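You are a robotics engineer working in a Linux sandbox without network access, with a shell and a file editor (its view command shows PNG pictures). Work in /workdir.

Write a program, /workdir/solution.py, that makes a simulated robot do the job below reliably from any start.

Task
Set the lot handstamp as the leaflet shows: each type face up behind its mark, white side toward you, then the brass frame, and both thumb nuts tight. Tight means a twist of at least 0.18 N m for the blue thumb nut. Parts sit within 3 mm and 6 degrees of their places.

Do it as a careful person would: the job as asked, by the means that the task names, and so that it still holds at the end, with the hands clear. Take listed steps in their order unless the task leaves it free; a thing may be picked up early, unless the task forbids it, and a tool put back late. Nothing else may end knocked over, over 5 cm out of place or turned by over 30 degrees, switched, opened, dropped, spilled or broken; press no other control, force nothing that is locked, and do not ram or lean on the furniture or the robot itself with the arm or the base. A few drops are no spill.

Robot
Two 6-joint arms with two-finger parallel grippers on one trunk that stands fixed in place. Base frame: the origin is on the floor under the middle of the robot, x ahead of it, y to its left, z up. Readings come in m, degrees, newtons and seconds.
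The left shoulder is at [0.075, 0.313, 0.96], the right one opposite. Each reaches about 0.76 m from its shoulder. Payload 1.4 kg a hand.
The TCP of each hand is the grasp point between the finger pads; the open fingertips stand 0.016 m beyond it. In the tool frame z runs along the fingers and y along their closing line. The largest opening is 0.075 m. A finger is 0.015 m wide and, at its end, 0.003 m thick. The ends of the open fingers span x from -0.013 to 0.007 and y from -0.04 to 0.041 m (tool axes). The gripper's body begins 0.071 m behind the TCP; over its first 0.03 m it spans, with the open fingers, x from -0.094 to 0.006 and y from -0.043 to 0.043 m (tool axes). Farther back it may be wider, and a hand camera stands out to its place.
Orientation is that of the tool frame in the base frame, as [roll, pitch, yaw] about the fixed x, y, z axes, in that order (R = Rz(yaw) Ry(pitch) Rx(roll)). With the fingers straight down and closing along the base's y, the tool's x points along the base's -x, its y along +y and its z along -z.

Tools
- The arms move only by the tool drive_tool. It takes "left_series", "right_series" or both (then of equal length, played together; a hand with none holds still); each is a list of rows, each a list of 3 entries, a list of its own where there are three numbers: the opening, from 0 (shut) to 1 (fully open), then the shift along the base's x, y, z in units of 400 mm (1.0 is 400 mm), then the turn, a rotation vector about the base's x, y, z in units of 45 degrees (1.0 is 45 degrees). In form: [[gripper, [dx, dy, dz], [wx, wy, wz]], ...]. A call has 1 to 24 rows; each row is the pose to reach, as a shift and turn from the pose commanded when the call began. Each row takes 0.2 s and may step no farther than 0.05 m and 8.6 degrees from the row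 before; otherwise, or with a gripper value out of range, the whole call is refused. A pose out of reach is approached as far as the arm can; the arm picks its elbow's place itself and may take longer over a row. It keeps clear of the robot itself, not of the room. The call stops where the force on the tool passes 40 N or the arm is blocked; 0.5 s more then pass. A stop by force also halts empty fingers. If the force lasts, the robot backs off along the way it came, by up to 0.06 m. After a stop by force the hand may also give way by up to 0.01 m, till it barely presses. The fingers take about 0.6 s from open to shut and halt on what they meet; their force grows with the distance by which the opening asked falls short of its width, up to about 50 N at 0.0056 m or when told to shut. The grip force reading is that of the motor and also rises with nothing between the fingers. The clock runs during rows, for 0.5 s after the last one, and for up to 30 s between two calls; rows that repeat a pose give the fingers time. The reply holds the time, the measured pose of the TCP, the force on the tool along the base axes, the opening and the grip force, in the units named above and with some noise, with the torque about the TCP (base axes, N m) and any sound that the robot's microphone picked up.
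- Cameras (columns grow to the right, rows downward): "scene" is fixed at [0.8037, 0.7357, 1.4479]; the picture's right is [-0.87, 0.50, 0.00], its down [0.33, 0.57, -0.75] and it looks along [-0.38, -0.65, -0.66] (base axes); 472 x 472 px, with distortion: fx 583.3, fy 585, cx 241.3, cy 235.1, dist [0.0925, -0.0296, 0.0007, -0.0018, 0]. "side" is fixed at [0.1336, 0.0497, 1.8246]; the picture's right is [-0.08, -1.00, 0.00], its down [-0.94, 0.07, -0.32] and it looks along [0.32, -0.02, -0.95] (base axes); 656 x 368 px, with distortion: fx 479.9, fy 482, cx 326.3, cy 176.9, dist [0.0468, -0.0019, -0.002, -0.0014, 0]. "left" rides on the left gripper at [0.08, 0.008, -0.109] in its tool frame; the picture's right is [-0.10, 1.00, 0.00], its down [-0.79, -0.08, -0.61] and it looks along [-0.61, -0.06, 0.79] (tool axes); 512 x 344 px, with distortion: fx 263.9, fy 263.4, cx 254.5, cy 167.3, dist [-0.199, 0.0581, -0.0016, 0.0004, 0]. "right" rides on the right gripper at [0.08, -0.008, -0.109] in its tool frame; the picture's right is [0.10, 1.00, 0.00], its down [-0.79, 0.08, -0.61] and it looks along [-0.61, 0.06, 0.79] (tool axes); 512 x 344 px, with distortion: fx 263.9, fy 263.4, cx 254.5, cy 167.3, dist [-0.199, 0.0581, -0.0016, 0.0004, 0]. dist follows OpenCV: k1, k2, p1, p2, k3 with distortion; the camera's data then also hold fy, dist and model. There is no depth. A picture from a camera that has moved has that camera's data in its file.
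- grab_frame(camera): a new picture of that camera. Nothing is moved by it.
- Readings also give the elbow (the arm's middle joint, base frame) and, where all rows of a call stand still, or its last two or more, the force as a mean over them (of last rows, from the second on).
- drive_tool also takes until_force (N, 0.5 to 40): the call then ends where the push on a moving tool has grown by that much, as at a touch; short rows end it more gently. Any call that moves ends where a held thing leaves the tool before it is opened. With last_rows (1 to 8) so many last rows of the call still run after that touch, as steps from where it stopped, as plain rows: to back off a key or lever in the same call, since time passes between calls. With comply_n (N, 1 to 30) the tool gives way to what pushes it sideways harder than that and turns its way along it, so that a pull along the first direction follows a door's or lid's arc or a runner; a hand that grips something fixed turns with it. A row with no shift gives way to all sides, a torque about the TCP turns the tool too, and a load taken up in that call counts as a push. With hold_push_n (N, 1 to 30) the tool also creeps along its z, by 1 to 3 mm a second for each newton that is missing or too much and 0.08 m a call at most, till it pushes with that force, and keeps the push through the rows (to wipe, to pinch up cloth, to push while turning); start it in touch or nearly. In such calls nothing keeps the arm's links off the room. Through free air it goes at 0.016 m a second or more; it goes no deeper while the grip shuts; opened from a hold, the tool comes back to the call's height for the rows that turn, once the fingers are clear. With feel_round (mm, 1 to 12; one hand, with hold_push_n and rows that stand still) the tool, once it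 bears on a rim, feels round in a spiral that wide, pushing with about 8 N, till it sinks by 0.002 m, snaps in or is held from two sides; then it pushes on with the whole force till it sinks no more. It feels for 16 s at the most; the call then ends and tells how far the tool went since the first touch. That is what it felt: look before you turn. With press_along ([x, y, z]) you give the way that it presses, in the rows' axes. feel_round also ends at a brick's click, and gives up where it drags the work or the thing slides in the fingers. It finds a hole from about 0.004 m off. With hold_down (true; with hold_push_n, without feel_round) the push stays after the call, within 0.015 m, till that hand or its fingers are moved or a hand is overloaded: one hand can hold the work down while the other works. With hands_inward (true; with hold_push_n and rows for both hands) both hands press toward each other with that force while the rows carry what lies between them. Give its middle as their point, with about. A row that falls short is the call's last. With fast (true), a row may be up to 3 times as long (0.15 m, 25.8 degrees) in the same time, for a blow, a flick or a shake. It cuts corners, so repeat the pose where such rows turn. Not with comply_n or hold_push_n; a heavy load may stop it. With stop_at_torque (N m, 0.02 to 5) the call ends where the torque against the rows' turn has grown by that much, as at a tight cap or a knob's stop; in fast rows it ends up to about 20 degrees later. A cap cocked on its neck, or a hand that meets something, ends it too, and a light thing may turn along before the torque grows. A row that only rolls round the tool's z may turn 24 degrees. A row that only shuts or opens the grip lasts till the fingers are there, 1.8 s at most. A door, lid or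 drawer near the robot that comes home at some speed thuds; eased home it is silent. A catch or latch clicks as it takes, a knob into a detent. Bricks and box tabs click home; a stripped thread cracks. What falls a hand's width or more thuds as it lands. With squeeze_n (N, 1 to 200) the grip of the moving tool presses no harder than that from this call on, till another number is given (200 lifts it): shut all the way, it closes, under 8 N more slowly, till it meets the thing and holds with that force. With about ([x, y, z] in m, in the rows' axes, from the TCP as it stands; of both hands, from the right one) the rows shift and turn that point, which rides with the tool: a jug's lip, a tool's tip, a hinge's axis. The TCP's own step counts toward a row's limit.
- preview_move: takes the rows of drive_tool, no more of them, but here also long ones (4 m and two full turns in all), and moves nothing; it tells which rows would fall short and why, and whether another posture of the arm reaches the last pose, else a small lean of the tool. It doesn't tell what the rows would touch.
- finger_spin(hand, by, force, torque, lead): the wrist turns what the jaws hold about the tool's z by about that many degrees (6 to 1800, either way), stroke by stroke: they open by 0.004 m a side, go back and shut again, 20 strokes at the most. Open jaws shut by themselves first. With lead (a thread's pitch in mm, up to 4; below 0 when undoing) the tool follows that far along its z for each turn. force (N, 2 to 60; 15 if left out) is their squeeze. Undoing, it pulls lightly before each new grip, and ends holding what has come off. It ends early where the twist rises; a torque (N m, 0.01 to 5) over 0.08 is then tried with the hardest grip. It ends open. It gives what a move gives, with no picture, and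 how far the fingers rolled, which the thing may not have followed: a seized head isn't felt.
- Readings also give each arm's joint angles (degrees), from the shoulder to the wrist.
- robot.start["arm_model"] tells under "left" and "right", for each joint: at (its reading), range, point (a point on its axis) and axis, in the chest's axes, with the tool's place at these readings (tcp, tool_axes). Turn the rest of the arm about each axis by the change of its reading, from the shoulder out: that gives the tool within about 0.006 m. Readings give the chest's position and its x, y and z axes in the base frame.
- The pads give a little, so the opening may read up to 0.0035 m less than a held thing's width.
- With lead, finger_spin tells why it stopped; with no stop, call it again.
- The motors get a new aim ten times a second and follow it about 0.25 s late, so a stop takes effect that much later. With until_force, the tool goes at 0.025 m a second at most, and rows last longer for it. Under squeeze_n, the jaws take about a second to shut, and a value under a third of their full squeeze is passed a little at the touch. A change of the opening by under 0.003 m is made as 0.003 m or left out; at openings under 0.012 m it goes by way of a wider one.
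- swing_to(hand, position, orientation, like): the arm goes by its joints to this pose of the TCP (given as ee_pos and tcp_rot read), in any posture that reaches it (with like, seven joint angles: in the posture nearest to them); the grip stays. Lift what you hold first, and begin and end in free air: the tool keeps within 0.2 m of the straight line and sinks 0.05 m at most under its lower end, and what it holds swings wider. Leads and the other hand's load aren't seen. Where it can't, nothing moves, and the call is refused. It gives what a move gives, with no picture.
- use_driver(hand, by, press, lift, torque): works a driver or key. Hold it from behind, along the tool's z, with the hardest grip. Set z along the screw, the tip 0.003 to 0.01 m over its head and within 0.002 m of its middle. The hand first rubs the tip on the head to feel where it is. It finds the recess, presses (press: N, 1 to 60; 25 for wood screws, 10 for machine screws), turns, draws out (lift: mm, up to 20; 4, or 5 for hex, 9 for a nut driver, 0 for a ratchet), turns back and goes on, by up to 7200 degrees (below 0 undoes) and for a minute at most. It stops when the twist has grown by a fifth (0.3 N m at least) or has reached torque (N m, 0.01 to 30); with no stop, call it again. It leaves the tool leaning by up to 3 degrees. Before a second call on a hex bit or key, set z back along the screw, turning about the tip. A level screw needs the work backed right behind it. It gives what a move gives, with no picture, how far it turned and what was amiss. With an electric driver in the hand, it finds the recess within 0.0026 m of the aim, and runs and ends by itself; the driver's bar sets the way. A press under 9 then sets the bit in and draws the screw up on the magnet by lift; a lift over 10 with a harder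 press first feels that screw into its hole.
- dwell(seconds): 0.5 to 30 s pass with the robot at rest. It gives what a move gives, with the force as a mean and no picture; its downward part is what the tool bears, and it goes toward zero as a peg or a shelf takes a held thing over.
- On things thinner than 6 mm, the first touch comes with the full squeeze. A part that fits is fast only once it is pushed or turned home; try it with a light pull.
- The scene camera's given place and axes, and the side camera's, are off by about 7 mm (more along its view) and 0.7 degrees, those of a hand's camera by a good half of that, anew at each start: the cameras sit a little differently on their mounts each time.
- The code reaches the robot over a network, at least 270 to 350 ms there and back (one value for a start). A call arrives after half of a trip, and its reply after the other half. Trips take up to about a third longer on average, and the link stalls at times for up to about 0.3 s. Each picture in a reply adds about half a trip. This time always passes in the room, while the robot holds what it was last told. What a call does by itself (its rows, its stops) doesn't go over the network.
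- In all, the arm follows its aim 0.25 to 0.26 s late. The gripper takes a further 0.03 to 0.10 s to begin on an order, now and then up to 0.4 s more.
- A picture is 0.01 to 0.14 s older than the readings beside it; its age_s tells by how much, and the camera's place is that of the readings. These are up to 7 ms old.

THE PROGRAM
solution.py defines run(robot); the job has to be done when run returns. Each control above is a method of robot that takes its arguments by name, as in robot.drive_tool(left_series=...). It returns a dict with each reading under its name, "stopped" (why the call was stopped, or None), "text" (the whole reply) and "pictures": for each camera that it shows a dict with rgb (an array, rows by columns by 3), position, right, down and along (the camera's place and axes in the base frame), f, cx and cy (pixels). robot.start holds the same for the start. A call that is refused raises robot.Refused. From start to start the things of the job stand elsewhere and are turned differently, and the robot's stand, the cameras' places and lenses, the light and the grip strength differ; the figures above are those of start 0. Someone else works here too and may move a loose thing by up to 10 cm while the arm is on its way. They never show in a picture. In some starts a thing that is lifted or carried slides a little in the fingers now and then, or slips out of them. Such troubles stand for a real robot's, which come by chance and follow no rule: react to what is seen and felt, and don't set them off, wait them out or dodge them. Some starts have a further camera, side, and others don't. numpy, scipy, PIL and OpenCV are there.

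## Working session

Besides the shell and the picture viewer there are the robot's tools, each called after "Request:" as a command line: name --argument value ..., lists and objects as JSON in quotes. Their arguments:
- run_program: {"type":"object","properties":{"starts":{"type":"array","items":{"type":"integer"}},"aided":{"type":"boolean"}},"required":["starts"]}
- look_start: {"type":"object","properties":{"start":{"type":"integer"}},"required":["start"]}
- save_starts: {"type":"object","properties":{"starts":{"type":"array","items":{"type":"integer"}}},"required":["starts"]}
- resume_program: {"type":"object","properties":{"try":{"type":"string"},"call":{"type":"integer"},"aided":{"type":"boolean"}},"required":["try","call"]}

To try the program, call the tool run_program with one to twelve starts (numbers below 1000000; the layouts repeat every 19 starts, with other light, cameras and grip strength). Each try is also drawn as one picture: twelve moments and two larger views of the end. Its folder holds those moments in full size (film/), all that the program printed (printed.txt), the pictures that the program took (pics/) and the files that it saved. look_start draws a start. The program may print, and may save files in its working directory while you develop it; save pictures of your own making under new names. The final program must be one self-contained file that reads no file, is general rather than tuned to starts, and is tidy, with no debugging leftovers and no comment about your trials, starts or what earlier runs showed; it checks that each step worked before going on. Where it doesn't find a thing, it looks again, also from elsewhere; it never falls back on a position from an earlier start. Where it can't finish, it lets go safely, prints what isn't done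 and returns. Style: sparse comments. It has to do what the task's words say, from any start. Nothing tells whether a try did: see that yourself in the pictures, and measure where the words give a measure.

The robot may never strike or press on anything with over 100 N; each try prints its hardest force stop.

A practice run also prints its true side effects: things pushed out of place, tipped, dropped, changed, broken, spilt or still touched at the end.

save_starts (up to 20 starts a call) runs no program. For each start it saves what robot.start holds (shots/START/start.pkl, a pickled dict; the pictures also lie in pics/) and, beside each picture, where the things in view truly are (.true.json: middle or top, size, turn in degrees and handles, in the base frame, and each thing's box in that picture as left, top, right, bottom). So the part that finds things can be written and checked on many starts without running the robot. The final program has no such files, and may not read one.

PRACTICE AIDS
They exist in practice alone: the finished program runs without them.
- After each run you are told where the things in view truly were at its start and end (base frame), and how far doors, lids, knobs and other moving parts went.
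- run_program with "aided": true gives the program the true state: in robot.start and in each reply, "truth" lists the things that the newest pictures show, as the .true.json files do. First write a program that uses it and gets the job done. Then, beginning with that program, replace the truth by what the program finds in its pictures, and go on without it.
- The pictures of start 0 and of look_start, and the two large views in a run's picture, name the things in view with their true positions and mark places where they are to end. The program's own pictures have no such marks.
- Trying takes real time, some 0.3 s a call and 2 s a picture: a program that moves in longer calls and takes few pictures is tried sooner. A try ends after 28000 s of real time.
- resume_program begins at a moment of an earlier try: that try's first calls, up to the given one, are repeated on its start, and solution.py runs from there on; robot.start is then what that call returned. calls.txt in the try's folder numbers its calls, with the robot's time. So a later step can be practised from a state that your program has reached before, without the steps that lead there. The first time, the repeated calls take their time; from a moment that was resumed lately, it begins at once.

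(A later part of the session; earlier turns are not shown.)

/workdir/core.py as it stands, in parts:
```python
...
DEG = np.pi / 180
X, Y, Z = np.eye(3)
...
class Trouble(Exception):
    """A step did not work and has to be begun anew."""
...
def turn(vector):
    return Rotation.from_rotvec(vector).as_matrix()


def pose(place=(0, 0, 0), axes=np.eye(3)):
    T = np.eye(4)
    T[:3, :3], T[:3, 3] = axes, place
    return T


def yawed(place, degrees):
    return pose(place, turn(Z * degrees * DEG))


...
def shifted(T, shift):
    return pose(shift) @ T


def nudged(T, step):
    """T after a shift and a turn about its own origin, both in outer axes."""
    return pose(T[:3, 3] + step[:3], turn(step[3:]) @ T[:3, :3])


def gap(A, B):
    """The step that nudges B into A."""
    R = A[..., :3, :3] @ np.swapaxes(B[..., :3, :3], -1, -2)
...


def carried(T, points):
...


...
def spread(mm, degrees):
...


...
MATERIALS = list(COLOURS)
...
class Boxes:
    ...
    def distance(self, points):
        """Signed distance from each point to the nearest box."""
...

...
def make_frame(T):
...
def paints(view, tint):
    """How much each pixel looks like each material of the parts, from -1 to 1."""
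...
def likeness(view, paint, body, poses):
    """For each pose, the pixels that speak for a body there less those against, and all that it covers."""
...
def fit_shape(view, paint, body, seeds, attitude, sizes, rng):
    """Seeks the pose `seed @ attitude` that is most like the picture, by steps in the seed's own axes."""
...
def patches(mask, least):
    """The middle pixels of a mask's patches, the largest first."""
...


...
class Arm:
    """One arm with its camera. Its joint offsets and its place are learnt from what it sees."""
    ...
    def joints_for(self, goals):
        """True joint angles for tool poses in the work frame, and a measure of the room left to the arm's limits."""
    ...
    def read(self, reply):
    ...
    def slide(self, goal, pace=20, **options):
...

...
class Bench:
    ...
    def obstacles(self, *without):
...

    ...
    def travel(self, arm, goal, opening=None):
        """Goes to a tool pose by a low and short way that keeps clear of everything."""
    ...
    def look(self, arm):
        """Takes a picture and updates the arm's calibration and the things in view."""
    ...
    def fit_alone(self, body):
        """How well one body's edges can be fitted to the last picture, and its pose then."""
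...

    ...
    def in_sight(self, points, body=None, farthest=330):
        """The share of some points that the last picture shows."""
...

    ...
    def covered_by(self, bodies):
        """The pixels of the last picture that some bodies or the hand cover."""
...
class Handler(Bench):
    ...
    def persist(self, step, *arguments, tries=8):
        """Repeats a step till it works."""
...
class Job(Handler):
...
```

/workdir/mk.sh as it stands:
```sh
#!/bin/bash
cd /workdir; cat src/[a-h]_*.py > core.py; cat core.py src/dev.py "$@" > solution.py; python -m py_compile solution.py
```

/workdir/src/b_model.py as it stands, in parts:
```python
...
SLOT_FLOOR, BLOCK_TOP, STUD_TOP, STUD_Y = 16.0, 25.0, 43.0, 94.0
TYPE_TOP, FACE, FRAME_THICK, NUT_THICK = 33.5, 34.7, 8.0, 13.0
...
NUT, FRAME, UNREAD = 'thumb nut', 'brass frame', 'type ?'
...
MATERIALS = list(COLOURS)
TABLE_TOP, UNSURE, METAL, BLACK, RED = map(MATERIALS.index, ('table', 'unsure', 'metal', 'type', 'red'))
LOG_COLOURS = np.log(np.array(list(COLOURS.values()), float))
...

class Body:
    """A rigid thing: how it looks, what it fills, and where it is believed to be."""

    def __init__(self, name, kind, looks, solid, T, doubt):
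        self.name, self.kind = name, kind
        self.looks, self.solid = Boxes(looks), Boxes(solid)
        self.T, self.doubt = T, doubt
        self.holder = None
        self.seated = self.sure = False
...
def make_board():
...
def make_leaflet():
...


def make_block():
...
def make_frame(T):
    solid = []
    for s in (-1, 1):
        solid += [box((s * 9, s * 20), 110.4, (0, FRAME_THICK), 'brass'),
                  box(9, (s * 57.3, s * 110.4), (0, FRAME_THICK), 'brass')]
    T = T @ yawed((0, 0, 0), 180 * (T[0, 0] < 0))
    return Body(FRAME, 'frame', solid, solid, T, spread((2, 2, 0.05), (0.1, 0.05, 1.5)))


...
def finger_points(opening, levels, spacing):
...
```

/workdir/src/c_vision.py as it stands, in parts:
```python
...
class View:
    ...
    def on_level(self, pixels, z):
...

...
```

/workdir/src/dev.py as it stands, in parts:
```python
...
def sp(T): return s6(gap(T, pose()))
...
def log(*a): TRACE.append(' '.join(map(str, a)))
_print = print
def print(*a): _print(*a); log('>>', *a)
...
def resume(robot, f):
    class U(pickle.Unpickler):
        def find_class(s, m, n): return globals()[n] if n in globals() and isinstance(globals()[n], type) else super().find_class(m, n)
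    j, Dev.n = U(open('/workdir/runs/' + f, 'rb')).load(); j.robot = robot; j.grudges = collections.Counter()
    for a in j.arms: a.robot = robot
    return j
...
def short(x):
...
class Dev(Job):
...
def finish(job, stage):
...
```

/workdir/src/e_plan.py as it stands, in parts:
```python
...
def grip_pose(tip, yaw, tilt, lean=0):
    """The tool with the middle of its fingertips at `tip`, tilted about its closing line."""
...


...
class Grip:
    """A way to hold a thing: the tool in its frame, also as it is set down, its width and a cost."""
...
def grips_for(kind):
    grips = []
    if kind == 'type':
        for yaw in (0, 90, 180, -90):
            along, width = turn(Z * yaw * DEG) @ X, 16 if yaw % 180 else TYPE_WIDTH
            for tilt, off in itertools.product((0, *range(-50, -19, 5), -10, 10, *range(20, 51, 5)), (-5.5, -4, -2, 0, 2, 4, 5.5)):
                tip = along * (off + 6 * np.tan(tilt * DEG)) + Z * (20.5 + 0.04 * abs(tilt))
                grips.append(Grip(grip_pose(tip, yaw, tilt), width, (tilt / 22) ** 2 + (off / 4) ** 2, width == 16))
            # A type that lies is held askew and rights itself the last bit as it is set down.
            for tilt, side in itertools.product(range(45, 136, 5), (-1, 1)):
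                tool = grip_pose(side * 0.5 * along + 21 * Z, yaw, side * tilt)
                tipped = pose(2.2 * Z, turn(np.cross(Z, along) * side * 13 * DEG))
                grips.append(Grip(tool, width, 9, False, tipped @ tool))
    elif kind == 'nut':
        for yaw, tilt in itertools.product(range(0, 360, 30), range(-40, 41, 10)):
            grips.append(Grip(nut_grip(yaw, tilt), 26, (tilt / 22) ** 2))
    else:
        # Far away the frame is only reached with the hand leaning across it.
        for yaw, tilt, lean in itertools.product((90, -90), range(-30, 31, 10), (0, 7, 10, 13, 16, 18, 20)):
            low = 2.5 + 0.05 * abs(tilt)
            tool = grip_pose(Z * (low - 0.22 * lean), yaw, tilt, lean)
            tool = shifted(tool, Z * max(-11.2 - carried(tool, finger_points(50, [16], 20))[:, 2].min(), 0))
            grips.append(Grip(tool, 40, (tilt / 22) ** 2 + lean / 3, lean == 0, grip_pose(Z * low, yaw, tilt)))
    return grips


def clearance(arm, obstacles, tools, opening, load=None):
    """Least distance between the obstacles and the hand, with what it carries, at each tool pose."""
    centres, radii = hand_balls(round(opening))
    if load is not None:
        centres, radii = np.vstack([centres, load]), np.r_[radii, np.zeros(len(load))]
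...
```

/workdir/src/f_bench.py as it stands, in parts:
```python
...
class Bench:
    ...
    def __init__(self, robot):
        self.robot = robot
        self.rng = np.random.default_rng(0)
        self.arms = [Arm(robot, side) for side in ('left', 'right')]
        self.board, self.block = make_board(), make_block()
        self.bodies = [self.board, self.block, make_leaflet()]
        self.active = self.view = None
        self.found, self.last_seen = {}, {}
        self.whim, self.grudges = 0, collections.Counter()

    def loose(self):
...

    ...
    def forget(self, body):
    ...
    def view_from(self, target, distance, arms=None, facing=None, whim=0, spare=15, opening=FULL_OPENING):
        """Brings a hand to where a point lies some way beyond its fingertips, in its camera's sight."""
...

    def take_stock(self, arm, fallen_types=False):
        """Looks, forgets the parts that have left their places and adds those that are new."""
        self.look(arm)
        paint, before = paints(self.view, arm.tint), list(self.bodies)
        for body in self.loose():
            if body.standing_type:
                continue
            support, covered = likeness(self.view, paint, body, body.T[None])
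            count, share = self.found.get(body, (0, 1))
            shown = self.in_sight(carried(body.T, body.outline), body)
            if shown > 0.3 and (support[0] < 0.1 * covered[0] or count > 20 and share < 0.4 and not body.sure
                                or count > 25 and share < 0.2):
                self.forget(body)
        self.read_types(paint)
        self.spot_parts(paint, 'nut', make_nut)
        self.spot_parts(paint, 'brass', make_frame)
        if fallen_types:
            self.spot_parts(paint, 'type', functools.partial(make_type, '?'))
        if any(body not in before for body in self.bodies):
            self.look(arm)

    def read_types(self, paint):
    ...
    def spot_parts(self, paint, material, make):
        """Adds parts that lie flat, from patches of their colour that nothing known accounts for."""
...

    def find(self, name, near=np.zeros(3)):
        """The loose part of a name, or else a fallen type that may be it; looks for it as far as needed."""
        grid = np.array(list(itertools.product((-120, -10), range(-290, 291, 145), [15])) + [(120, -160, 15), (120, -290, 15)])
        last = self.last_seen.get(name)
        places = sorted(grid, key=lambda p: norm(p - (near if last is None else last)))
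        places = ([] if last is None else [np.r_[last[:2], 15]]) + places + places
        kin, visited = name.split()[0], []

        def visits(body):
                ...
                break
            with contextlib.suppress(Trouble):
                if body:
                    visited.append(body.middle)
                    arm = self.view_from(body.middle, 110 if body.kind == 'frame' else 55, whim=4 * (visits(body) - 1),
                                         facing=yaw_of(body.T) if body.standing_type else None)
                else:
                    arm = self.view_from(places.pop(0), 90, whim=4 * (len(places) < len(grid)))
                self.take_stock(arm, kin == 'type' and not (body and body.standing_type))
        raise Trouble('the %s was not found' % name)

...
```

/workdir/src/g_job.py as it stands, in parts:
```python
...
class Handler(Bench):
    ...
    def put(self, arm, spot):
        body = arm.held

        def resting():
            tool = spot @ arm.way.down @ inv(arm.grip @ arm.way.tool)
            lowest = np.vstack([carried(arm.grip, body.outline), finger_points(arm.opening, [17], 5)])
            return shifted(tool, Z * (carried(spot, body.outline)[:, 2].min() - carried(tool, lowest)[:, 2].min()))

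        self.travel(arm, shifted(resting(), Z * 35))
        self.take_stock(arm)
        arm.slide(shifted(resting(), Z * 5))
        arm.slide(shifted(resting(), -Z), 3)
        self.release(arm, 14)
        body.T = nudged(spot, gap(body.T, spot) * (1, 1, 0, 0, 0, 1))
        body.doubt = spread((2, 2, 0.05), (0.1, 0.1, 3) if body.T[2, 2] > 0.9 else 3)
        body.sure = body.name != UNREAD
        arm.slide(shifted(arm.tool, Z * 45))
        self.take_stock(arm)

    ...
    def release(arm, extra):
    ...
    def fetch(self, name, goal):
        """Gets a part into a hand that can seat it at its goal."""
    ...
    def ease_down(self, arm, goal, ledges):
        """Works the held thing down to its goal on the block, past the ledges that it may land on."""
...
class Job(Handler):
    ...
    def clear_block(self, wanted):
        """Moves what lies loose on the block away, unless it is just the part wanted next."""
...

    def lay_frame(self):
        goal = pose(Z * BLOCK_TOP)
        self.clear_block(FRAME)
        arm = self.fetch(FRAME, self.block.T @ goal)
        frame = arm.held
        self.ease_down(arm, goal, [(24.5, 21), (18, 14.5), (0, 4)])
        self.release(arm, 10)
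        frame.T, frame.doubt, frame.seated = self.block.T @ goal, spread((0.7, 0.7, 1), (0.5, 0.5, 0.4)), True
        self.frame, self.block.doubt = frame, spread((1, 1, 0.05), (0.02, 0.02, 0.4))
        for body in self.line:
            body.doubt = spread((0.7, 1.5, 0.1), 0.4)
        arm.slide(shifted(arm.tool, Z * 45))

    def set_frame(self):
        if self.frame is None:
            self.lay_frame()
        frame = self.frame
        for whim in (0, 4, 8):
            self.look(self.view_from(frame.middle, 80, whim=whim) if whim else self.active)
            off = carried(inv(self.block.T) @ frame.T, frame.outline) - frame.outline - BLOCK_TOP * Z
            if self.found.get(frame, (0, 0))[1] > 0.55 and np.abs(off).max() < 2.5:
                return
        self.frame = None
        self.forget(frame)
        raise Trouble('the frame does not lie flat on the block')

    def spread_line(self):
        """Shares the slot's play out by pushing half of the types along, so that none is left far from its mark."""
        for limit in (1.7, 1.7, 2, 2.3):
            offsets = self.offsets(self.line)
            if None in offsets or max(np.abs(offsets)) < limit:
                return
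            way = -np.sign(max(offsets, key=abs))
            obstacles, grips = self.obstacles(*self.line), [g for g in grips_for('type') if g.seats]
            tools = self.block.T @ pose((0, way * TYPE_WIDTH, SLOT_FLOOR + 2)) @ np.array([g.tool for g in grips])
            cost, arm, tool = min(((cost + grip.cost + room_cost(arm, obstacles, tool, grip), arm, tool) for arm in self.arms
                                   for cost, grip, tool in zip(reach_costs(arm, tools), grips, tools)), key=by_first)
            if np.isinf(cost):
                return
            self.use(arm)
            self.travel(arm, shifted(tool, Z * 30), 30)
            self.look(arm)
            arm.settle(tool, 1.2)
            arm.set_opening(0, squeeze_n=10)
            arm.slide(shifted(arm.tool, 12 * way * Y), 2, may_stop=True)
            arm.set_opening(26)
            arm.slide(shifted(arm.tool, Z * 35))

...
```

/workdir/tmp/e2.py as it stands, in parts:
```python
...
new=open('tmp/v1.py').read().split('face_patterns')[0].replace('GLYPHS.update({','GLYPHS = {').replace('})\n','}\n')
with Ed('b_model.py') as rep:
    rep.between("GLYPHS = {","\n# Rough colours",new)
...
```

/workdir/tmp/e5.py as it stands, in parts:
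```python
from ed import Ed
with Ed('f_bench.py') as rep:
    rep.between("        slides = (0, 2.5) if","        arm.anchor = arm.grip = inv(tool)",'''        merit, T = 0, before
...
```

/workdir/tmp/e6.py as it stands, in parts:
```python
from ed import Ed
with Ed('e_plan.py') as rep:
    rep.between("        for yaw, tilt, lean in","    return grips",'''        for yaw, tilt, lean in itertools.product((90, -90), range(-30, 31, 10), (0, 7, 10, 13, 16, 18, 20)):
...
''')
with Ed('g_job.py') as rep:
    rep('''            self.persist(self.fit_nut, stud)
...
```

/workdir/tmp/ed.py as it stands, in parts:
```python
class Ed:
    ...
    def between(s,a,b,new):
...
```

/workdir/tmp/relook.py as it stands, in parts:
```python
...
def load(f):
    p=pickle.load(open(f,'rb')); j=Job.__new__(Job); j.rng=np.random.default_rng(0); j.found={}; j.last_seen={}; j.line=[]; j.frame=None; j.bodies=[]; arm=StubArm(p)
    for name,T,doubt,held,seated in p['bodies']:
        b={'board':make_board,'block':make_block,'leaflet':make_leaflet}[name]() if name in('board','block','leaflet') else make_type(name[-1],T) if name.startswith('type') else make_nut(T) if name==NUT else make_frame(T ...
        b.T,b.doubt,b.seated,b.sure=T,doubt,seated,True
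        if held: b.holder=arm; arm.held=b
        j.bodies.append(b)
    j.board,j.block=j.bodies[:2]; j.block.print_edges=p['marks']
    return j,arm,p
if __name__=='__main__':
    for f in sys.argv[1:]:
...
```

```bash
cd /workdir; awk '/done check_line/{f=1} /done set_frame/{f=0} f' runs/050_start186/trace.txt | grep -v "offset type" | cut -c1-190 | head -70; python tmp/mm.py tmp/o.png 2 0.7 0 runs/050_start186/k09[89].jpg runs/050_start186/k10[67].jpg
```

```text
done check_line clock 436 cpu 2
checkpoint c226 call 226
  pick right brass frame[115.1 -211.7 11.9 | -0.1 0.0 -0.3] y-90 t10 c3.3
    k080 r t448 0.69 [0.4 1.4 1.0 | 0.3 0.1 -0.0] frame:50/153  
    k081 r t451 0.79 [-0.2 0.5 -0.1 | 0.2 0.1 -0.0] frame:71/176  
     send 2 [113.2 -212.1 27.1 | 7.7 -8.2 -90.1] F[-0.3, -0.2, 2.5] M[0.0, 0.16, 0.03] o40.2 f57
    k082 r t454 0.78 [-0.3 0.4 0.2 | 0.1 0.0 -0.2] frame:75/172  
    k083 r t457 0.87 [-0.8 -1.0 -1.1 | -0.3 0.2 0.1] frame:70/175 held [112.8 -213.0 54.4 | -0.1 0.4 -0.0]  TRUE[ 0.1 -0.1 -0.4] y0 t0/0
  put right [-125.0 -120.0 -12.0 | 0.0 0.0 10.0]
    k084 r t462 0.82 [0.3 0.0 -1.8 | -0.5 -0.1 0.6] block:88/137 frame:71/195 held [-122.9 -118.4 25.6 | -1.5 9.8 10.5]  TRUE[0.2 1.2 2.5] y-0 t10/10
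    k085 r t472 0.73 [0.8 -1.0 0.2 | -0.1 -0.0 -0.2] block:86/130 frame:58/134  
  pick left brass frame[-126.1 -120.4 -12.0 | 0.0 0.0 10.1] y-90 t10 c0.2
    k086 l t483 0.79 [1.4 3.3 -1.0 | 0.0 0.3 0.1] block:84/118 frame:51/167  
    k087 l t485 0.73 [0.1 0.6 0.7 | -0.1 0.1 -0.1] block:91/89 frame:65/170  
     send 2 [-126.5 -118.5 7.3 | -6.9 -8.2 -79.9] F[-1.0, 2.0, 2.2] M[-0.13, -0.03, 0.06] o39.6 f57
    k088 l t489 0.73 [-0.2 0.2 0.9 | -0.0 0.2 -0.0] block:82/70 frame:65/181  
    k089 l t492 0.78 [-1.4 -0.6 -4.3 | 0.1 0.1 -0.0] block:87/112 frame:60/193 held [-124.5 -125.1 24.4 | -0.9 0.1 9.7]  TRUE[-0.5  1.   1.6] y0 t1/1
    k090 l t496 0.76 [-2.7 -2.8 1.3 | 0.1 0.1 -0.1] block:83/6 2:93/23 7:60/21 T:82/23 frame:80/191 4:51/27 held [0.0 -3.5 78.2 | -0.8 -0.8 -0.4]  TRUE[ 0.  -0.5 -0.2] y-1 t1/1
    k091 l t502 0.77 [-0.2 1.4 0.3 | 0.2 0.1 -0.0] block:39/42 2:74/29 9:70/40 3:88/26 L:100/27 7:80/27 O:83/53 T:86/20 frame:74/172 4:82/26 held [-2.5 2.0 52.4 | -0.2 0.1 -0.2] SLID [0.5 -0
    k092 l t509 0.83 [-0.7 1.1 -0.5 | 0.1 0.2 0.0] block:100/7 2:72/30 9:78/41 3:100/25 L:100/29 7:70/31 O:91/52 T:92/17 frame:74/151 4:78/28 held [-0.3 0.3 54.7 | 0.1 0.3 0.0]  TRUE[ 0.3 -0
     tremble  [0.0 0.3 49.3 | -0.1 0.1 0.2] F[0.6, -0.1, -4.3] M[0.0, 0.02, -0.02] o39.4 f56
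   STOP stopped in row 7 (left hand): the held thing left the tool; the commanded pose is now the measured one
>> Trouble: stopped in row 7 (left hand): the held thing left the tool; the commanded pose is now the measured one
  clear_hand
     send 3 [12.3 -4.6 82.7 | -6.1 -10.8 -89.8] F[0.2, 0.0, 0.6] M[-0.02, 0.0, 0.0] o0.0 f44
     send 4 [13.5 -5.3 125.2 | -6.0 -11.1 -89.8] F[0.5, 0.1, -0.1] M[-0.03, -0.02, 0.0] o12.0 f0
  view_from [13.3 -8.5 15. ] 90
    k093 l t526 0.64 [2.5 -2.0 -0.1 | -0.1 -0.4 -0.0] block:26/324  
    k094 l t526 0.80 [-0.1 -0.0 0.1 | 0.0 0.0 -0.0] block:73/115  
   stock +brass frame[-0.2 0.3 25.0 | -0.0 -0.0 -0.0]!
  pick right brass frame[-0.2 0.3 25.0 | -0.0 -0.0 -0.0] y90 t20 c0.8
    k095 r t539 0.74 [0.3 -1.2 0.5 | 0.0 0.3 -0.3] block:92/96 2:53/44 9:67/54 3:64/42 L:67/50 7:73/40 O:65/62 T:81/48 4:77/35 frame:81/175  
     settle 2 [0.0 0.6 5.3 | 0.5 -0.3 -0.0] F[2.5, 1.5, -0.5] M[0.0, 0.0, -0.04] o50.2 f0
    k096 r t546 0.70 [-1.3 0.6 -0.4 | -0.1 0.2 0.1] block:78/129 2:55/50 9:60/48 3:78/32 L:64/81 7:63/54 O:62/72 T:72/57 4:78/56 frame:74/146  
     send 2 [0.4 -4.8 43.5 | 15.5 -15.8 88.7] F[2.0, 1.4, 0.7] M[-0.07, -0.01, 0.04] o39.6 f57
    k097 r t551 0.63 [-1.0 0.6 -0.2 | -0.1 0.1 0.1] block:60/69 2:57/46 9:45/42 3:34/31 L:73/71 7:89/32 O:86/68 T:89/55 4:72/47 frame:83/123  
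   STOP stopped in row 4 (right hand): the held thing left the tool; the commanded pose is now the measured one
>> Trouble: stopped in row 4 (right hand): the held thing left the tool; the commanded pose is now the measured one
  clear_hand
     send 3 [23.4 11.7 122.2 | 14.1 -23.5 89.3] F[-0.5, -0.2, -0.4] M[-0.01, 0.0, 0.03] o0.0 f42
  view_from [25.  17.3 15. ] 90
    k098 r t561 0.44 [-1.2 1.9 1.2 | 0.0 -0.4 0.3] block:19/425  
  view_from [-10   0  15] 90
    k099 r t568 0.66 [0.9 0.2 -1.0 | 0.1 -0.0 -0.2] block:23/243  
    k100 r t568 0.77 [-0.0 0.0 -0.0 | -0.0 0.0 0.0] block:68/112  
   stock +brass frame[0.0 0.2 25.0 | 0.0 -0.0 0.2]!
  pick left brass frame[0.0 0.2 25.0 | 0.0 -0.0 0.2] y-90 t20 c0.8
    k101 l t580 0.80 [0.8 1.6 2.9 | 0.2 -0.0 0.3] block:69/89 2:53/43 9:65/60 3:56/53 7:67/46 O:62/50 T:61/35 4:74/40 frame:84/186  
     settle 2 [-2.5 -4.3 1.5 | -0.8 -0.1 -0.3] F[1.6, -1.0, -0.2] M[0.0, 0.02, 0.01] o50.0 f0
    k102 l t587 0.82 [-1.6 -1.0 -1.0 | 0.1 0.3 -0.1] block:89/120 2:64/57 9:46/55 3:69/62 L:72/24 7:77/43 O:67/47 T:78/39 4:83/38 frame:98/123  
     settle 1.2 [0.1 -2.6 0.5 | -0.6 -0.1 -0.0] F[-0.6, 0.8, -0.3] M[0.0, 0.01, -0.01] o50.0 f0
     send 2 [0.4 8.6 43.4 | -15.3 -15.4 -88.9] F[2.0, -0.9, -0.4] M[0.11, 0.02, -0.01] o39.6 f57
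    k103 l t594 0.78 [-0.4 0.5 -0.1 | 0.0 0.2 0.0] block:83/85 2:56/53 9:59/57 3:66/73 L:79/26 7:75/46 O:59/39 T:60/25 4:86/42 frame:95/117  
    k104 l t596 0.81 [-0.7 -0.5 -1.8 | 0.1 0.1 -0.2] block:100/6 2:68/45 9:78/26 7:90/32 O:93/47 T:100/22 4:68/31 frame:77/197 held [2.9 -0.5 67.2 | -0.1 0.0 -0.1]  TRUE[ 0.1 -0.5 -0.2] y0 t
    k105 l t598 0.82 [-0.2 0.2 -1.1 | 0.1 0.1 -0.0] block:100/6 2:67/41 9:81/20 7:95/28 O:95/50 T:90/22 4:72/27 frame:77/192 held [2.3 0.2 70.3 | 0.0 -0.1 -0.1]  TRUE[ 0.7 -0.1 -0.3] y0 t0/0
    k106 l t605 0.84 [-0.8 -0.1 -0.5 | 0.0 0.2 -0.1] 2:71/47 9:65/53 3:75/30 L:87/21 7:70/34 O:80/48 T:74/30 4:82/23 frame:73/189 held [-0.8 2.4 50.7 | 0.6 0.6 0.1]  TRUE[ 0.8 -0.3  0.3] y-0
    k107 l t612 0.84 [0.7 0.5 0.3 | 0.0 -0.0 0.2] 2:75/43 9:84/55 3:100/14 L:61/14 7:81/38 O:90/42 T:79/29 4:76/23 frame:68/181 held [0.9 1.4 55.9 | 0.1 0.1 0.3]  TRUE[ 0.1 -0.4  0.1] y-0 t0
     tremble  [1.7 0.4 52.0 | -0.2 -0.4 0.1] F[-0.4, -0.5, -4.2] M[0.05, -0.04, 0.0] o39.6 f57
     tremble push [-1.6 2.4 43.8 | 0.6 0.3 0.1] F[-0.5, -0.1, -4.3] M[-0.05, -0.06, 0.03] o39.6 f57
     tremble push [-1.1 1.2 35.3 | 0.6 0.5 0.1] F[0.1, 0.3, -3.9] M[-0.03, -0.02, 0.05] o39.6 f57
     tremble  [-0.1 0.5 27.7 | 0.1 -0.1 0.1] F[-1.3, 0.8, -3.7] M[0.04, -0.02, -0.01] o39.6 f57
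    k108 l t634 0.73 [-0.6 -0.6 0.5 | -0.1 0.1 -0.1] block:97/37 2:61/55 9:63/69 3:74/91 L:75/27 7:69/52 O:61/47 T:72/38 4:82/55 frame:95/80 held [-0.6 0.1 28.2 | -0.1 -0.2 0.0]  TRUE[ 0.7 -
    k109 l t639 0.81 [0.4 -1.2 0.2 | 0.0 -0.2 -0.2] block:70/101 2:68/51 9:66/70 3:65/62 7:82/41 O:71/48 T:73/34 4:83/42 frame:100/128  
```

View /workdir/tmp/o.png

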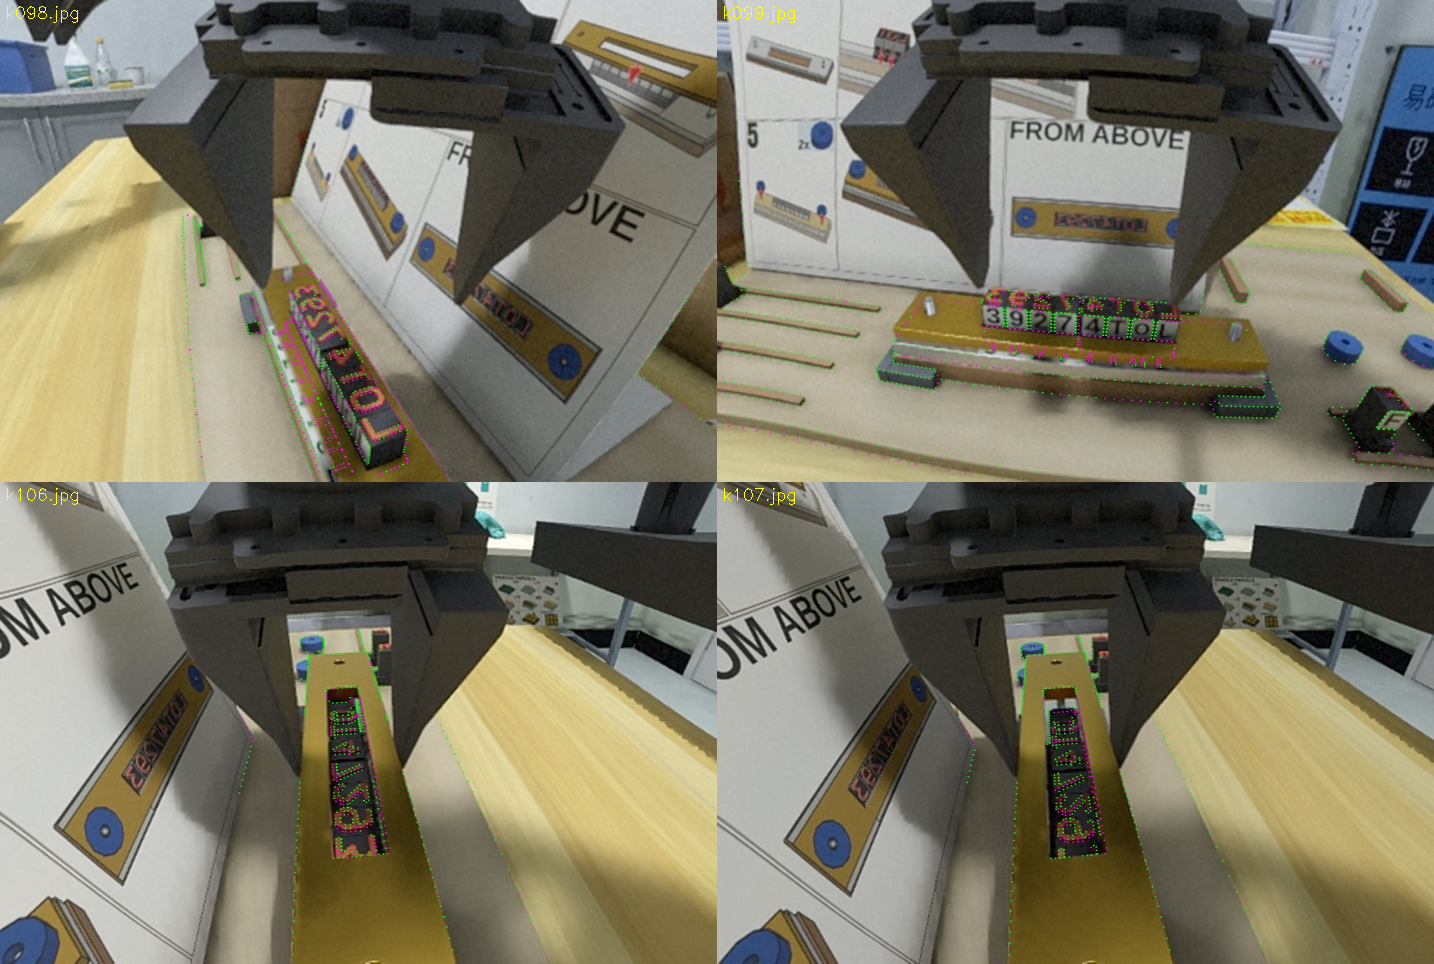

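```bash
cd /workdir; python - <<'E'
import pickle
p=pickle.load(open('runs/050_start181/k089.pkl','rb'))
t=p['truth']; t=t['things'] if isinstance(t,dict) else t
print([x for x in t if 'frame' in x['name']])
E
cat src/a_geom.py; cat src/x13.py
```

```text
[{'name': 'brass clamp frame', 'centre': [0.385, -0.046, 0.738], 'size': [0.221, 0.04, 0.008], 'yaw': -88.0, 'tilt': 140, 'foot_top_z': [0.722, 0.754]}]
"""Sets the lot handstamp: eight types, the brass frame and two thumb nuts.

Lengths are in mm. The work frame lies on the stamp board under the middle of
the block, with x away from the robot, y to its left and z up.
"""
import collections
import contextlib
import functools
import itertools
import operator

import cv2
import numpy as np
from numpy.linalg import inv, norm, solve
from scipy.optimize import linear_sum_assignment
from scipy.spatial.transform import Rotation

DEG = np.pi / 180
X, Y, Z = np.eye(3)
by_first = operator.itemgetter(0)


class Trouble(Exception):
    """A step did not work and has to be begun anew."""


class Unseen(Trouble):
    """A picture could not be made out."""


# ---------------------------------------------------------------- geometry

def turn(vector):
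    return Rotation.from_rotvec(vector).as_matrix()


def pose(place=(0, 0, 0), axes=np.eye(3)):
    T = np.eye(4)
    T[:3, :3], T[:3, 3] = axes, place
    return T


def yawed(place, degrees):
    return pose(place, turn(Z * degrees * DEG))


def yaw_of(T):
    return np.arctan2(T[..., 1, 0], T[..., 0, 0]) / DEG


def shifted(T, shift):
    return pose(shift) @ T


def nudged(T, step):
    """T after a shift and a turn about its own origin, both in outer axes."""
    return pose(T[:3, 3] + step[:3], turn(step[3:]) @ T[:3, :3])


def gap(A, B):
    """The step that nudges B into A."""
    R = A[..., :3, :3] @ np.swapaxes(B[..., :3, :3], -1, -2)
    angle = Rotation.from_matrix(R.reshape(-1, 3, 3)).as_rotvec().reshape(R.shape[:-1])
    return np.concatenate([A[..., :3, 3] - B[..., :3, 3], angle], -1)


def carried(T, points):
    return points @ np.swapaxes(T[..., :3, :3], -1, -2) + T[..., None, :3, 3]


def skew(v):
    return np.cross(np.eye(3), v)


def lever(arm):
    """Maps a step of one point to the step of a point rigidly `arm` away."""
    return np.block([[np.eye(3), -skew(arm)], [np.zeros((3, 3)), np.eye(3)]])


def spread(mm, degrees):
    return np.diag(np.r_[np.broadcast_to(mm, 3), np.broadcast_to(degrees, 3) * DEG] ** 2)


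def unit(v):
    return v / (norm(v, axis=-1, keepdims=True) + 1e-12)


def main(robot):
    side = 'right'
    arm = Arm(robot, side); home = arm.aim / DEG
    def go(q, n=6): return arm.send(arm.in_rows(np.linspace(arm.aim, np.array(q) * DEG, n)[1:]), 30, may_stop=True)
    def dev(q): return '%s F%s M%s' % ((np.array(arm.reply[side + '_joint angles'])[JOINTS] - q), arm.reply[side + '_contact_force'], arm.reply[side + '_wrist_torque'])
    for b, s, w, r in ((30, 83, 93, 0), (30, 83, 93, 100), (30, 83, 73, 0), (30, 65, 93, 0), (-45, 83, 93, 0)):
        go([b, 25, 90, 60, 90, r]); print(b, s, w, r)
        for e in (33, 28, 24):
            q = np.array([b, s - e / 2, e, w - e / 2, 90, r])
            go(q); print('  ', e, dev(q))
        arm.read(robot.dwell(seconds=2)); print('    ', dev(q))
        if r == 0 and s == 83 and w == 93: robot.grab_frame(camera='scene'); robot.grab_frame(camera='side')
        arm.aim_anew(); go([b, 25, 90, 60, 90, 0])
    go(home)
```

```bash
cd /workdir; cat > tmp/a1.py <<'E'
exec(open('/workdir/tmp/relook.py').read().split("if __name__")[0])
BRASS=MATERIALS.index('brass')
def askew(self,paint,verbose=False):
    view,sample=self.view,make_frame(pose())
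    mask=(paint[BRASS]>0.3)&~self.covered_by(self.bodies[2:3])
    out=[]
    for pixel in patches(cv2.erode(mask.astype(np.uint8),np.ones((3,3))),400)[:2]:
        fits=[]; sizes=np.r_[4,16,4,4*DEG,10*DEG,4*DEG]
        for level,roll in itertools.product((10,35),range(-60,91,30)):
            place=view.on_level([pixel],level)[0]
            if norm(place-view.place)>400: continue
            seeds=[yawed(place,yaw)@pose((0,y,0),turn(Y*roll*DEG)) for yaw in range(-90,90,12) for y in (-40,0,40)]
            fits.append(fit_shape(view,paint,sample,seeds,pose(-4*Z),sizes,self.rng))
        for s,p,T in sorted(fits,key=by_first,reverse=True)[:6]:
            s,p,T=fit_shape(view,paint,sample,[T@pose(4*Z)],pose(-4*Z),sizes/2,self.rng)
            b=make_frame(T)
            for _ in range(2):
                b.doubt=spread(4,5); share,b.T=self.fit_alone(b)
            pts=carried(b.T,b.outline)
            out.append((share,s,p,self.obstacles().distance(pts).min(),self.in_sight(pts,farthest=400),b.T))
    return sorted(out,key=by_first,reverse=True)
def desc(T):
    if T[2,2]<0: T=T@pose(8*Z,turn(Y*np.pi))
    if T[1,1]<0: T=T@yawed((0,0,0),180)
    c=carried(T,4*Z[None])[0]; return '%s yaw %.0f pitch %.0f roll %.0f'%(c,np.degrees(np.arctan2(-T[0,1],T[1,1])),np.degrees(np.arcsin(T[2,1])),np.degrees(np.arctan2(-T[2,0],T[2,2])))
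if __name__=='__main__':
  for f in sys.argv[1:]:
    j,arm,p=load(f+'.pkl'); j.bodies=[b for b in j.bodies if b.kind!='frame']; j.look(arm); t=time.time()
    o=askew(j,paints(j.view,arm.tint)); print(f,'%.1fs'%(time.time()-t))
    for x in o[:3]: print('    share %.2f sup %.0f pur %.2f dist %.1f sight %.2f'%x[:5],desc(x[5]))
E
python tmp/a1.py runs/050_start181/k0{88,89,90,91,92,93,94,95} runs/050_start181/k10{1,4}
```

```text
runs/050_start181/k088 1.8s
    share 0.56 sup 6752 pur 0.71 dist -2.7 sight 0.92 [-43.  -46.2  13.9] yaw 2 pitch 0 roll -42
    share 0.53 sup 7461 pur 0.82 dist -2.7 sight 0.92 [-43.  -46.2  13.9] yaw 2 pitch 0 roll -42
    share 0.52 sup 7899 pur 0.92 dist -2.6 sight 0.92 [-43.  -46.2  13.8] yaw 2 pitch 0 roll -42
runs/050_start181/k089 1.8s
    share 0.62 sup 6207 pur 0.95 dist -8.0 sight 0.60 [-39.1 -44.    4. ] yaw 4 pitch 4 roll -41
    share 0.46 sup 4220 pur 0.99 dist -7.7 sight 0.65 [-29.8 -46.8  19.1] yaw -0 pitch -5 roll 59
    share 0.46 sup 4926 pur 0.95 dist 2.3 sight 0.75 [-41.7 -64.9  46.6] yaw 0 pitch -4 roll 62
runs/050_start181/k090 1.8s
    share 0.79 sup 4292 pur 0.64 dist -5.8 sight 0.93 [-43.1 -48.5  14.8] yaw 4 pitch 3 roll -39
    share 0.78 sup 4977 pur 0.84 dist -5.9 sight 0.92 [-43.2 -48.8  15.1] yaw 4 pitch 3 roll -40
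    share 0.78 sup 4948 pur 0.83 dist -5.9 sight 0.92 [-43.1 -48.8  15.1] yaw 4 pitch 3 roll -40
runs/050_start181/k091 1.8s
    share 0.84 sup 6497 pur 0.83 dist -3.3 sight 0.80 [-43.3 -46.   13.9] yaw 2 pitch 0 roll -44
    share 0.83 sup 6535 pur 0.82 dist -3.0 sight 0.80 [-43.4 -46.   13.9] yaw 2 pitch 0 roll -44
    share 0.71 sup 6762 pur 0.86 dist -5.9 sight 0.75 [-40.4 -46.4   8. ] yaw 1 pitch -3 roll -40
runs/050_start181/k092 0.0s
runs/050_start181/k093 3.3s
    share 0.76 sup 4300 pur 0.91 dist -3.8 sight 0.87 [-41.6 -45.9  13.8] yaw 2 pitch 1 roll -43
    share 0.74 sup 4354 pur 0.93 dist -2.3 sight 0.91 [-42.1 -45.9  13.9] yaw 2 pitch 0 roll -39
    share 0.74 sup 4255 pur 0.93 dist -2.6 sight 0.91 [-41.9 -45.9  13.7] yaw 2 pitch 0 roll -38
runs/050_start181/k094 1.6s
    share 0.70 sup 3097 pur 0.91 dist -6.5 sight 0.30 [-27.8 -55.6   6.1] yaw -1 pitch -2 roll -58
    share 0.70 sup 3124 pur 0.95 dist -6.6 sight 0.37 [-29.7 -54.7   7.3] yaw -1 pitch -2 roll -40
    share 0.69 sup 2898 pur 0.78 dist -5.9 sight 0.68 [-37.  -52.3  12.7] yaw -4 pitch -4 roll -65
runs/050_start181/k095 1.7s
    share 0.59 sup 1629 pur 0.90 dist 5.9 sight 0.46 [ 300.6 -287.1    9.3] yaw 31 pitch 9 roll -0
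    share 0.47 sup 1759 pur 0.86 dist 25.4 sight 0.80 [ 248.9 -289.6   36.9] yaw 36 pitch 12 roll 6
    share 0.42 sup 1162 pur 0.47 dist 31.0 sight 0.79 [ 242.  -294.8   39.3] yaw 15 pitch 2 roll 46
runs/050_start181/k101 1.8s
    share 0.63 sup 6498 pur 0.78 dist -5.9 sight 0.88 [-41.1 -49.4  10.9] yaw 1 pitch -1 roll -40
    share 0.62 sup 5912 pur 0.71 dist -6.0 sight 0.88 [-40.9 -49.6  10.7] yaw 1 pitch -1 roll -40
    share 0.61 sup 6743 pur 0.91 dist -4.3 sight 0.89 [-41.5 -48.9  12. ] yaw 2 pitch -1 roll -37
runs/050_start181/k104 1.7s
    share 0.57 sup 2275 pur 0.88 dist -1.0 sight 0.38 [-44.4 -45.2  39. ] yaw -3 pitch -5 roll 47
    share 0.19 sup 2071 pur 0.83 dist -1.8 sight 0.36 [-40.8 -45.1  34.9] yaw -0 pitch -4 roll 38
    share 0.17 sup 1679 pur 0.65 dist -10.4 sight 0.22 [-13.9 -45.9   8. ] yaw 13 pitch -5 roll 80
```

```bash
cd /workdir; PYTHONPATH=tmp python - <<'E'
from ed import Ed
with Ed('b_model.py') as rep:
    rep("""TABLE_TOP, UNSURE, METAL, BLACK, RED = map(MATERIALS.index, ('table', 'unsure', 'metal', 'type', 'red'))""",
        """TABLE_TOP, UNSURE, METAL, BLACK, RED, BRASS = map(MATERIALS.index, ('table', 'unsure', 'metal', 'type', 'red', 'brass'))""")
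    rep("""    T = T @ yawed((0, 0, 0), 180 * (T[0, 0] < 0))
    return Body(FRAME, 'frame', solid, solid, T, spread((2, 2, 0.05), (0.1, 0.05, 1.5)))
""","""    if T[2, 2] < 0:
        T = T @ pose(FRAME_THICK * Z, turn(Y * np.pi))
    T = T @ yawed((0, 0, 0), 180 * (T[1, 1] < 0))
    return Body(FRAME, 'frame', solid, solid, T, spread((2, 2, 0.05), (0.1, 0.05, 1.5)))
""")
    rep("""        self.bodies = [self.board, self.block, make_leaflet()]""" if False else "class Body:","class Body:")
with Ed('e_plan.py') as rep:
    rep.between("""        # Far away the frame""","""    return grips""","""        # Far away the frame is only reached with the hand leaning across it.
        for yaw, tilt, lean in itertools.product((90, -90), range(-30, 31, 10), (-20, -10, 0, 7, 10, 13, 16, 18, 20)):
            low = 2.5 + 0.05 * abs(tilt)
            tool = grip_pose(Z * (low - 0.22 * abs(lean)), yaw, tilt, lean)
            tool = shifted(tool, Z * max(-11.2 - carried(tool, finger_points(50, [16], 20))[:, 2].min(), 0))
            grips.append(Grip(tool, 40, (tilt / 22) ** 2 + abs(lean) / 3, lean == 0, grip_pose(Z * low, yaw, tilt)))
        # Where it has fallen it may have to be taken by one of its long bars.
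        for yaw, tilt, lean, side, along, depth in itertools.product((90, -90), (-20, 0, 20), range(-15, 91, 15),
                                                                     (-1, 1), (0, -30, 30), (1.5, 3.5)):
            tool = grip_pose((14.5 * side, along, 4), yaw, tilt, -side * lean) @ pose(depth * Z)
            rolled = pose(axes=turn(Y * -side * min(lean, 60) * DEG))
            grips.append(Grip(tool, 12, 15 - depth + (abs(tilt) + abs(along) + abs(lean)) / 15, False, rolled @ tool))
""")
with Ed('f_bench.py') as rep:
    rep("""        self.board, self.block = make_board(), make_block()
        self.bodies = [self.board, self.block, make_leaflet()]
""","""        self.board, self.block, self.leaflet = self.bodies = [make_board(), make_block(), make_leaflet()]
""")
    rep("def take_stock(self, arm, fallen_types=False):","def take_stock(self, arm, fallen=None):")
    rep("""        if fallen_types:
            self.spot_parts(paint, 'type', functools.partial(make_type, '?'))
        if any(body not in before for body in self.bodies):
            self.look(arm)
""","""        if fallen == 'type':
            self.spot_parts(paint, 'type', functools.partial(make_type, '?'))
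        if any(body not in before for body in self.bodies):
            self.look(arm)
        if fallen == 'brass' and not any(body.sure for body in self.bodies if body.kind == 'frame'):
            self.spot_askew_frame(paint)
""")
    rep("""    def find(self, name, near""","""    def spot_askew_frame(self, paint):
        \"\"\"Seeks the frame in any attitude that it can rest in; it is sure once two pictures agree.\"\"\"
        view, sample, sizes = self.view, make_frame(pose()), np.r_[4, 16, 4, 4 * DEG, 10 * DEG, 4 * DEG]
        formers = [body for body in self.loose() if body.kind == 'frame']
        mask = (paint[BRASS] > 0.3) & ~self.covered_by([self.leaflet])
        obstacles, fits, best = self.obstacles(*formers), [], (0.8, None)
        for pixel in patches(cv2.erode(mask.astype(np.uint8), np.ones((3, 3))), 400)[:2]:
            for level, roll in itertools.product((0, 25, 50), range(-60, 91, 30)):
                place = view.on_level([pixel], level)[0]
                seeds = [yawed(place, yaw) @ pose(y * Y, turn(Y * roll * DEG))
                         for yaw in range(-90, 90, 12) for y in (-40, 0, 40)]
                if norm(place - view.place) < 400 and place[0] < 220:
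                    fits.append(fit_shape(view, paint, sample, seeds, pose(), sizes, self.rng))
        for _, _, T in sorted(fits, key=by_first, reverse=True)[:8]:
            frame = make_frame(fit_shape(view, paint, sample, [T], pose(), sizes / 2, self.rng)[2])
            frame.doubt = spread(4, 5)
            for _ in range(2):
                share, frame.T = self.fit_alone(frame)
            (support,), (covered,) = likeness(view, paint, frame, frame.T[None])
            free = obstacles.distance(carried(frame.T, frame.outline)).min()
            if support > 0.5 * covered and -9 < free < 6:
                best = max(best, (share + 0.6 * support / max(fits, key=by_first)[0] - abs(free) / 40, frame, free), key=by_first)
        if best[1]:
            _, frame, free = best
            frame.T, frame.doubt = shifted(frame.T, -free * Z), spread((2, 2, 1), 2)
            for former in formers:
                apart = norm(carried(frame.T, frame.outline)[:, None] - carried(former.T, frame.outline), axis=-1)
                frame.sure |= apart.min(1).max() < 6
                self.forget(former)
            self.bodies.append(frame)

    def find(self, name, near""")
    rep("self.take_stock(arm, kin == 'type' and not (body and body.standing_type))","self.take_stock(arm, None if body and body.standing_type else kin)")
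with Ed('g_job.py') as rep:
    rep("""        self.release(arm, 14)
        body.T = nudged(spot, gap(body.T, spot) * (1, 1, 0, 0, 0, 1))
        body.doubt = spread((2, 2, 0.05), (0.1, 0.1, 3) if body.T[2, 2] > 0.9 else 3)
        body.sure = body.name != UNREAD
""","""        self.release(arm, 14)
        body.sure = body.name != UNREAD and body.T[:3, 2] @ spot[:3, 2] > 0.9
        body.T = nudged(spot, gap(body.T, spot) * (1, 1, 0, 0, 0, 1))
        body.doubt = spread((2, 2, 0.05), (0.1, 0.1, 3) if body.T[2, 2] > 0.9 else 3)
""")
    rep.between("    def lay_frame(self):","    def spread_line(","""    def lay_frame(self):
        goal = pose(Z * BLOCK_TOP)
        self.clear_block(FRAME)
        arm = self.fetch(FRAME, self.block.T @ goal)
        frame = arm.held
        self.ease_down(arm, goal, [(24.5, 21), (18, 14.5), (0, 4)])
        self.release(arm, 10)
        frame.T = self.block.T @ goal
        arm.slide(shifted(arm.tool, Z * 45))
        return frame

    def set_frame(self):
        def sits():
            return np.abs(carried(inv(self.block.T) @ frame.T, frame.outline) - frame.outline - BLOCK_TOP * Z).max() < 2.5

        frame = self.find(FRAME)
        if not sits():
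            frame = self.lay_frame()
        frame.doubt, self.block.doubt = spread((0.7, 0.7, 1), (0.5, 0.5, 0.4)), spread((1, 1, 0.05), (0.02, 0.02, 0.4))
        for body in self.line:
            body.doubt = spread((0.7, 1.5, 0.1), 0.4)
        for whim in (0, 4, 8):
            self.look(self.view_from(frame.middle, 80, whim=whim) if whim else self.active)
            if self.found.get(frame, (0, 0))[1] > 0.55 and sits():
                self.frame, frame.seated = frame, True
                return
        self.forget(frame)
        raise Trouble('the frame does not lie flat on the block')

""")
E
sed -i "s/j.board,j.block=j.bodies\[:2\]/j.board,j.block,j.leaflet=j.bodies[:3]/" tmp/relook.py
sed -i "s/j.grudges = collections.Counter()/j.grudges = collections.Counter(); j.leaflet = j.bodies[2]/" src/dev.py
./mk.sh; cat > tmp/a2.py <<'E'
exec(open('/workdir/tmp/a1.py').read().split("if __name__")[0])
prev=[]
for f in sys.argv[1:]:
    j,arm,p=load(f+'.pkl'); j.bodies=[b for b in j.bodies if b.kind!='frame']; j.look(arm); t=time.time(); j.bodies+=prev
    j.spot_askew_frame(paints(j.view,arm.tint)); prev=[b for b in j.bodies if b.kind=='frame']
    print(f,'%.1fs'%(time.time()-t),*[(desc(b.T),b.sure) for b in prev])
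    for b in prev: b.sure=False
E
python tmp/a2.py runs/050_start181/k0{88,89,90,91,92,93,94,95} runs/050_start181/k10{1,2,3,4} runs/050_start186/k09{3,8,9}
```

```text
Traceback (most recent call last):
  File "/workdir/tmp/a2.py", line 1, in <module>
    exec(open('/workdir/tmp/a1.py').read().split("if __name__")[0])
    ~~~~^^^^^^^^^^^^^^^^^^^^^^^^^^^^^^^^^^^^^^^^^^^^^^^^^^^^^^^^^^^
  File "<string>", line 1
    exec(open('/workdir/tmp/relook.py').read().split("
                                                     ^
SyntaxError: unterminated string literal (detected at line 1)
```

```bash
cd /workdir; sed -i "1s/.*/exec(open('\/workdir\/tmp\/a1.py').read().rsplit('if __name__',1)[0])/" tmp/a2.py; python tmp/a2.py runs/050_start181/k0{88,89,90,91,92,93,94,95} runs/050_start181/k10{1,2,3,4} runs/050_start186/k09{3,8,9}
```

```text
runs/050_start181/k088 2.5s ('[-43.  -46.2  16.6] yaw 2 pitch 0 roll -42', False)
runs/050_start181/k089 2.9s ('[-38.8 -41.4   4.9] yaw 2 pitch -0 roll -16', np.False_)
runs/050_start181/k090 2.5s ('[-42.9 -46.6  17.4] yaw 2 pitch 1 roll -40', np.False_)
runs/050_start181/k091 3.0s ('[-42.7 -45.9  17.9] yaw 2 pitch 1 roll -42', np.True_)
runs/050_start181/k092 0.0s ('[-42.7 -45.9  17.9] yaw 2 pitch 1 roll -42', False)
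runs/050_start181/k093 4.6s ('[-31.  -40.1  12. ] yaw 6 pitch 4 roll -44', np.False_)
runs/050_start181/k094 2.7s ('[-30.9 -54.   13.3] yaw -1 pitch -2 roll -45', np.False_)
runs/050_start181/k095 1.4s ('[-30.9 -54.   13.3] yaw -1 pitch -2 roll -45', False)
runs/050_start181/k101 2.9s ('[-43.1 -48.   17.2] yaw 3 pitch 1 roll -40', np.False_)
runs/050_start181/k102 4.5s ('[-39.7 -45.8  17.1] yaw -0 pitch -3 roll -44', np.False_)
runs/050_start181/k103 3.4s ('[-43.8 -48.3  20.5] yaw 3 pitch 2 roll -44', np.False_)
runs/050_start181/k104 2.3s ('[-43.8 -48.3  20.5] yaw 3 pitch 2 roll -44', False)
runs/050_start186/k093 3.0s ('[-43.8 -48.3  20.5] yaw 3 pitch 2 roll -44', False)
runs/050_start186/k098 2.5s ('[-12.4 -24.9  34.1] yaw -2 pitch -6 roll 80', np.False_)
runs/050_start186/k099 2.5s ('[-12.4 -24.9  34.1] yaw -2 pitch -6 roll 80', False)
```

```bash
cd /workdir; cat > src/x14.py <<'E'

# ---- drop tests
_send2 = Arm.send
COUNT = {'n': None}
def send2(self, aims, openings, may_stop=False, **k):
    if self.held and COUNT['n'] is not None and not may_stop:
        n = COUNT['n']
        if n < len(aims):
            COUNT['n'] = None; aims = aims[:n + 2]; o = np.zeros(len(aims)); o[n:] = min(self.way.width + 25, 75)
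            _send2(self, aims, o, True, **k); log('   DROP', self.held.name, sp(self.held.T)); self.read(self.robot.dwell(seconds=1))
            raise Trouble('dropped')
        COUNT['n'] -= len(aims)
    return _send2(self, aims, openings, may_stop, **k)
Arm.send = send2
def truth(job, word):
    things = job.robot.last.get('truth') or []
    things = things.get('things', []) if isinstance(things, dict) else things
    return ['%s y%.0f t%s' % (np.array(t['centre']) * 1000 - job.org, t['yaw'] + 90, t.get('tilt')) for t in things if word in t['name']]
_askew = Job.spot_askew_frame
def askew(self, paint):
    _askew(self, paint); log('   askew', *[short(b) + '!' * int(b.sure) for b in self.loose() if b.kind == 'frame'], 'TRUE', *truth(self, 'frame'))
Dev.spot_askew_frame = askew
def frame_drops(job, rounds, seed):
    rng = np.random.default_rng(seed); goal = job.block.T @ pose(Z * BLOCK_TOP)
    def take():
        job.clear_block(FRAME); return job.fetch(FRAME, goal)
    for i in range(rounds):
        t0 = job.robot.last['clock']; arm = job.persist(take); _print('round', i, 'took %.0f s' % (job.robot.last['clock'] - t0))
        starts = [pose((115, -213, 55)), pose((-125, rng.uniform(-120, 120), 33))]
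        try:
            for T in starts[::1 if rng.random() < 0.7 else -1]:
                if arm.joints_for(T @ inv(arm.grip))[1] > 8: break
            job.travel(arm, T @ inv(arm.grip)); n0 = len(job.robot.log)
            COUNT['n'] = int(rng.integers(3, 18) if T[0, 3] > 0 else rng.integers(1, 9))
            job.travel(arm, shifted(goal, Z * 47) @ inv(arm.grip)); COUNT['n'] = 0
            arm.slide(shifted(goal, Z * 32 + np.r_[rng.normal(0, 3, 2), 0]) @ inv(arm.grip), 4)
        except Trouble as t: log(t)
        COUNT['n'] = None; job.persist(job.clear_hand); job.look(job.view_from(job.last_seen[FRAME] * (1, 1, 0), 130)); _print('  lies', *truth(job, 'frame'))
def main(robot):
    job = resume(robot, CK); finish(job, lambda: frame_drops(job, ROUNDS, SEED))
E
echo "CK, ROUNDS, SEED = '050_start181/c229.ck', 8, 1" > tmp/p.py; ./mk.sh src/x14.py tmp/p.py
```

```text
(no output)
```

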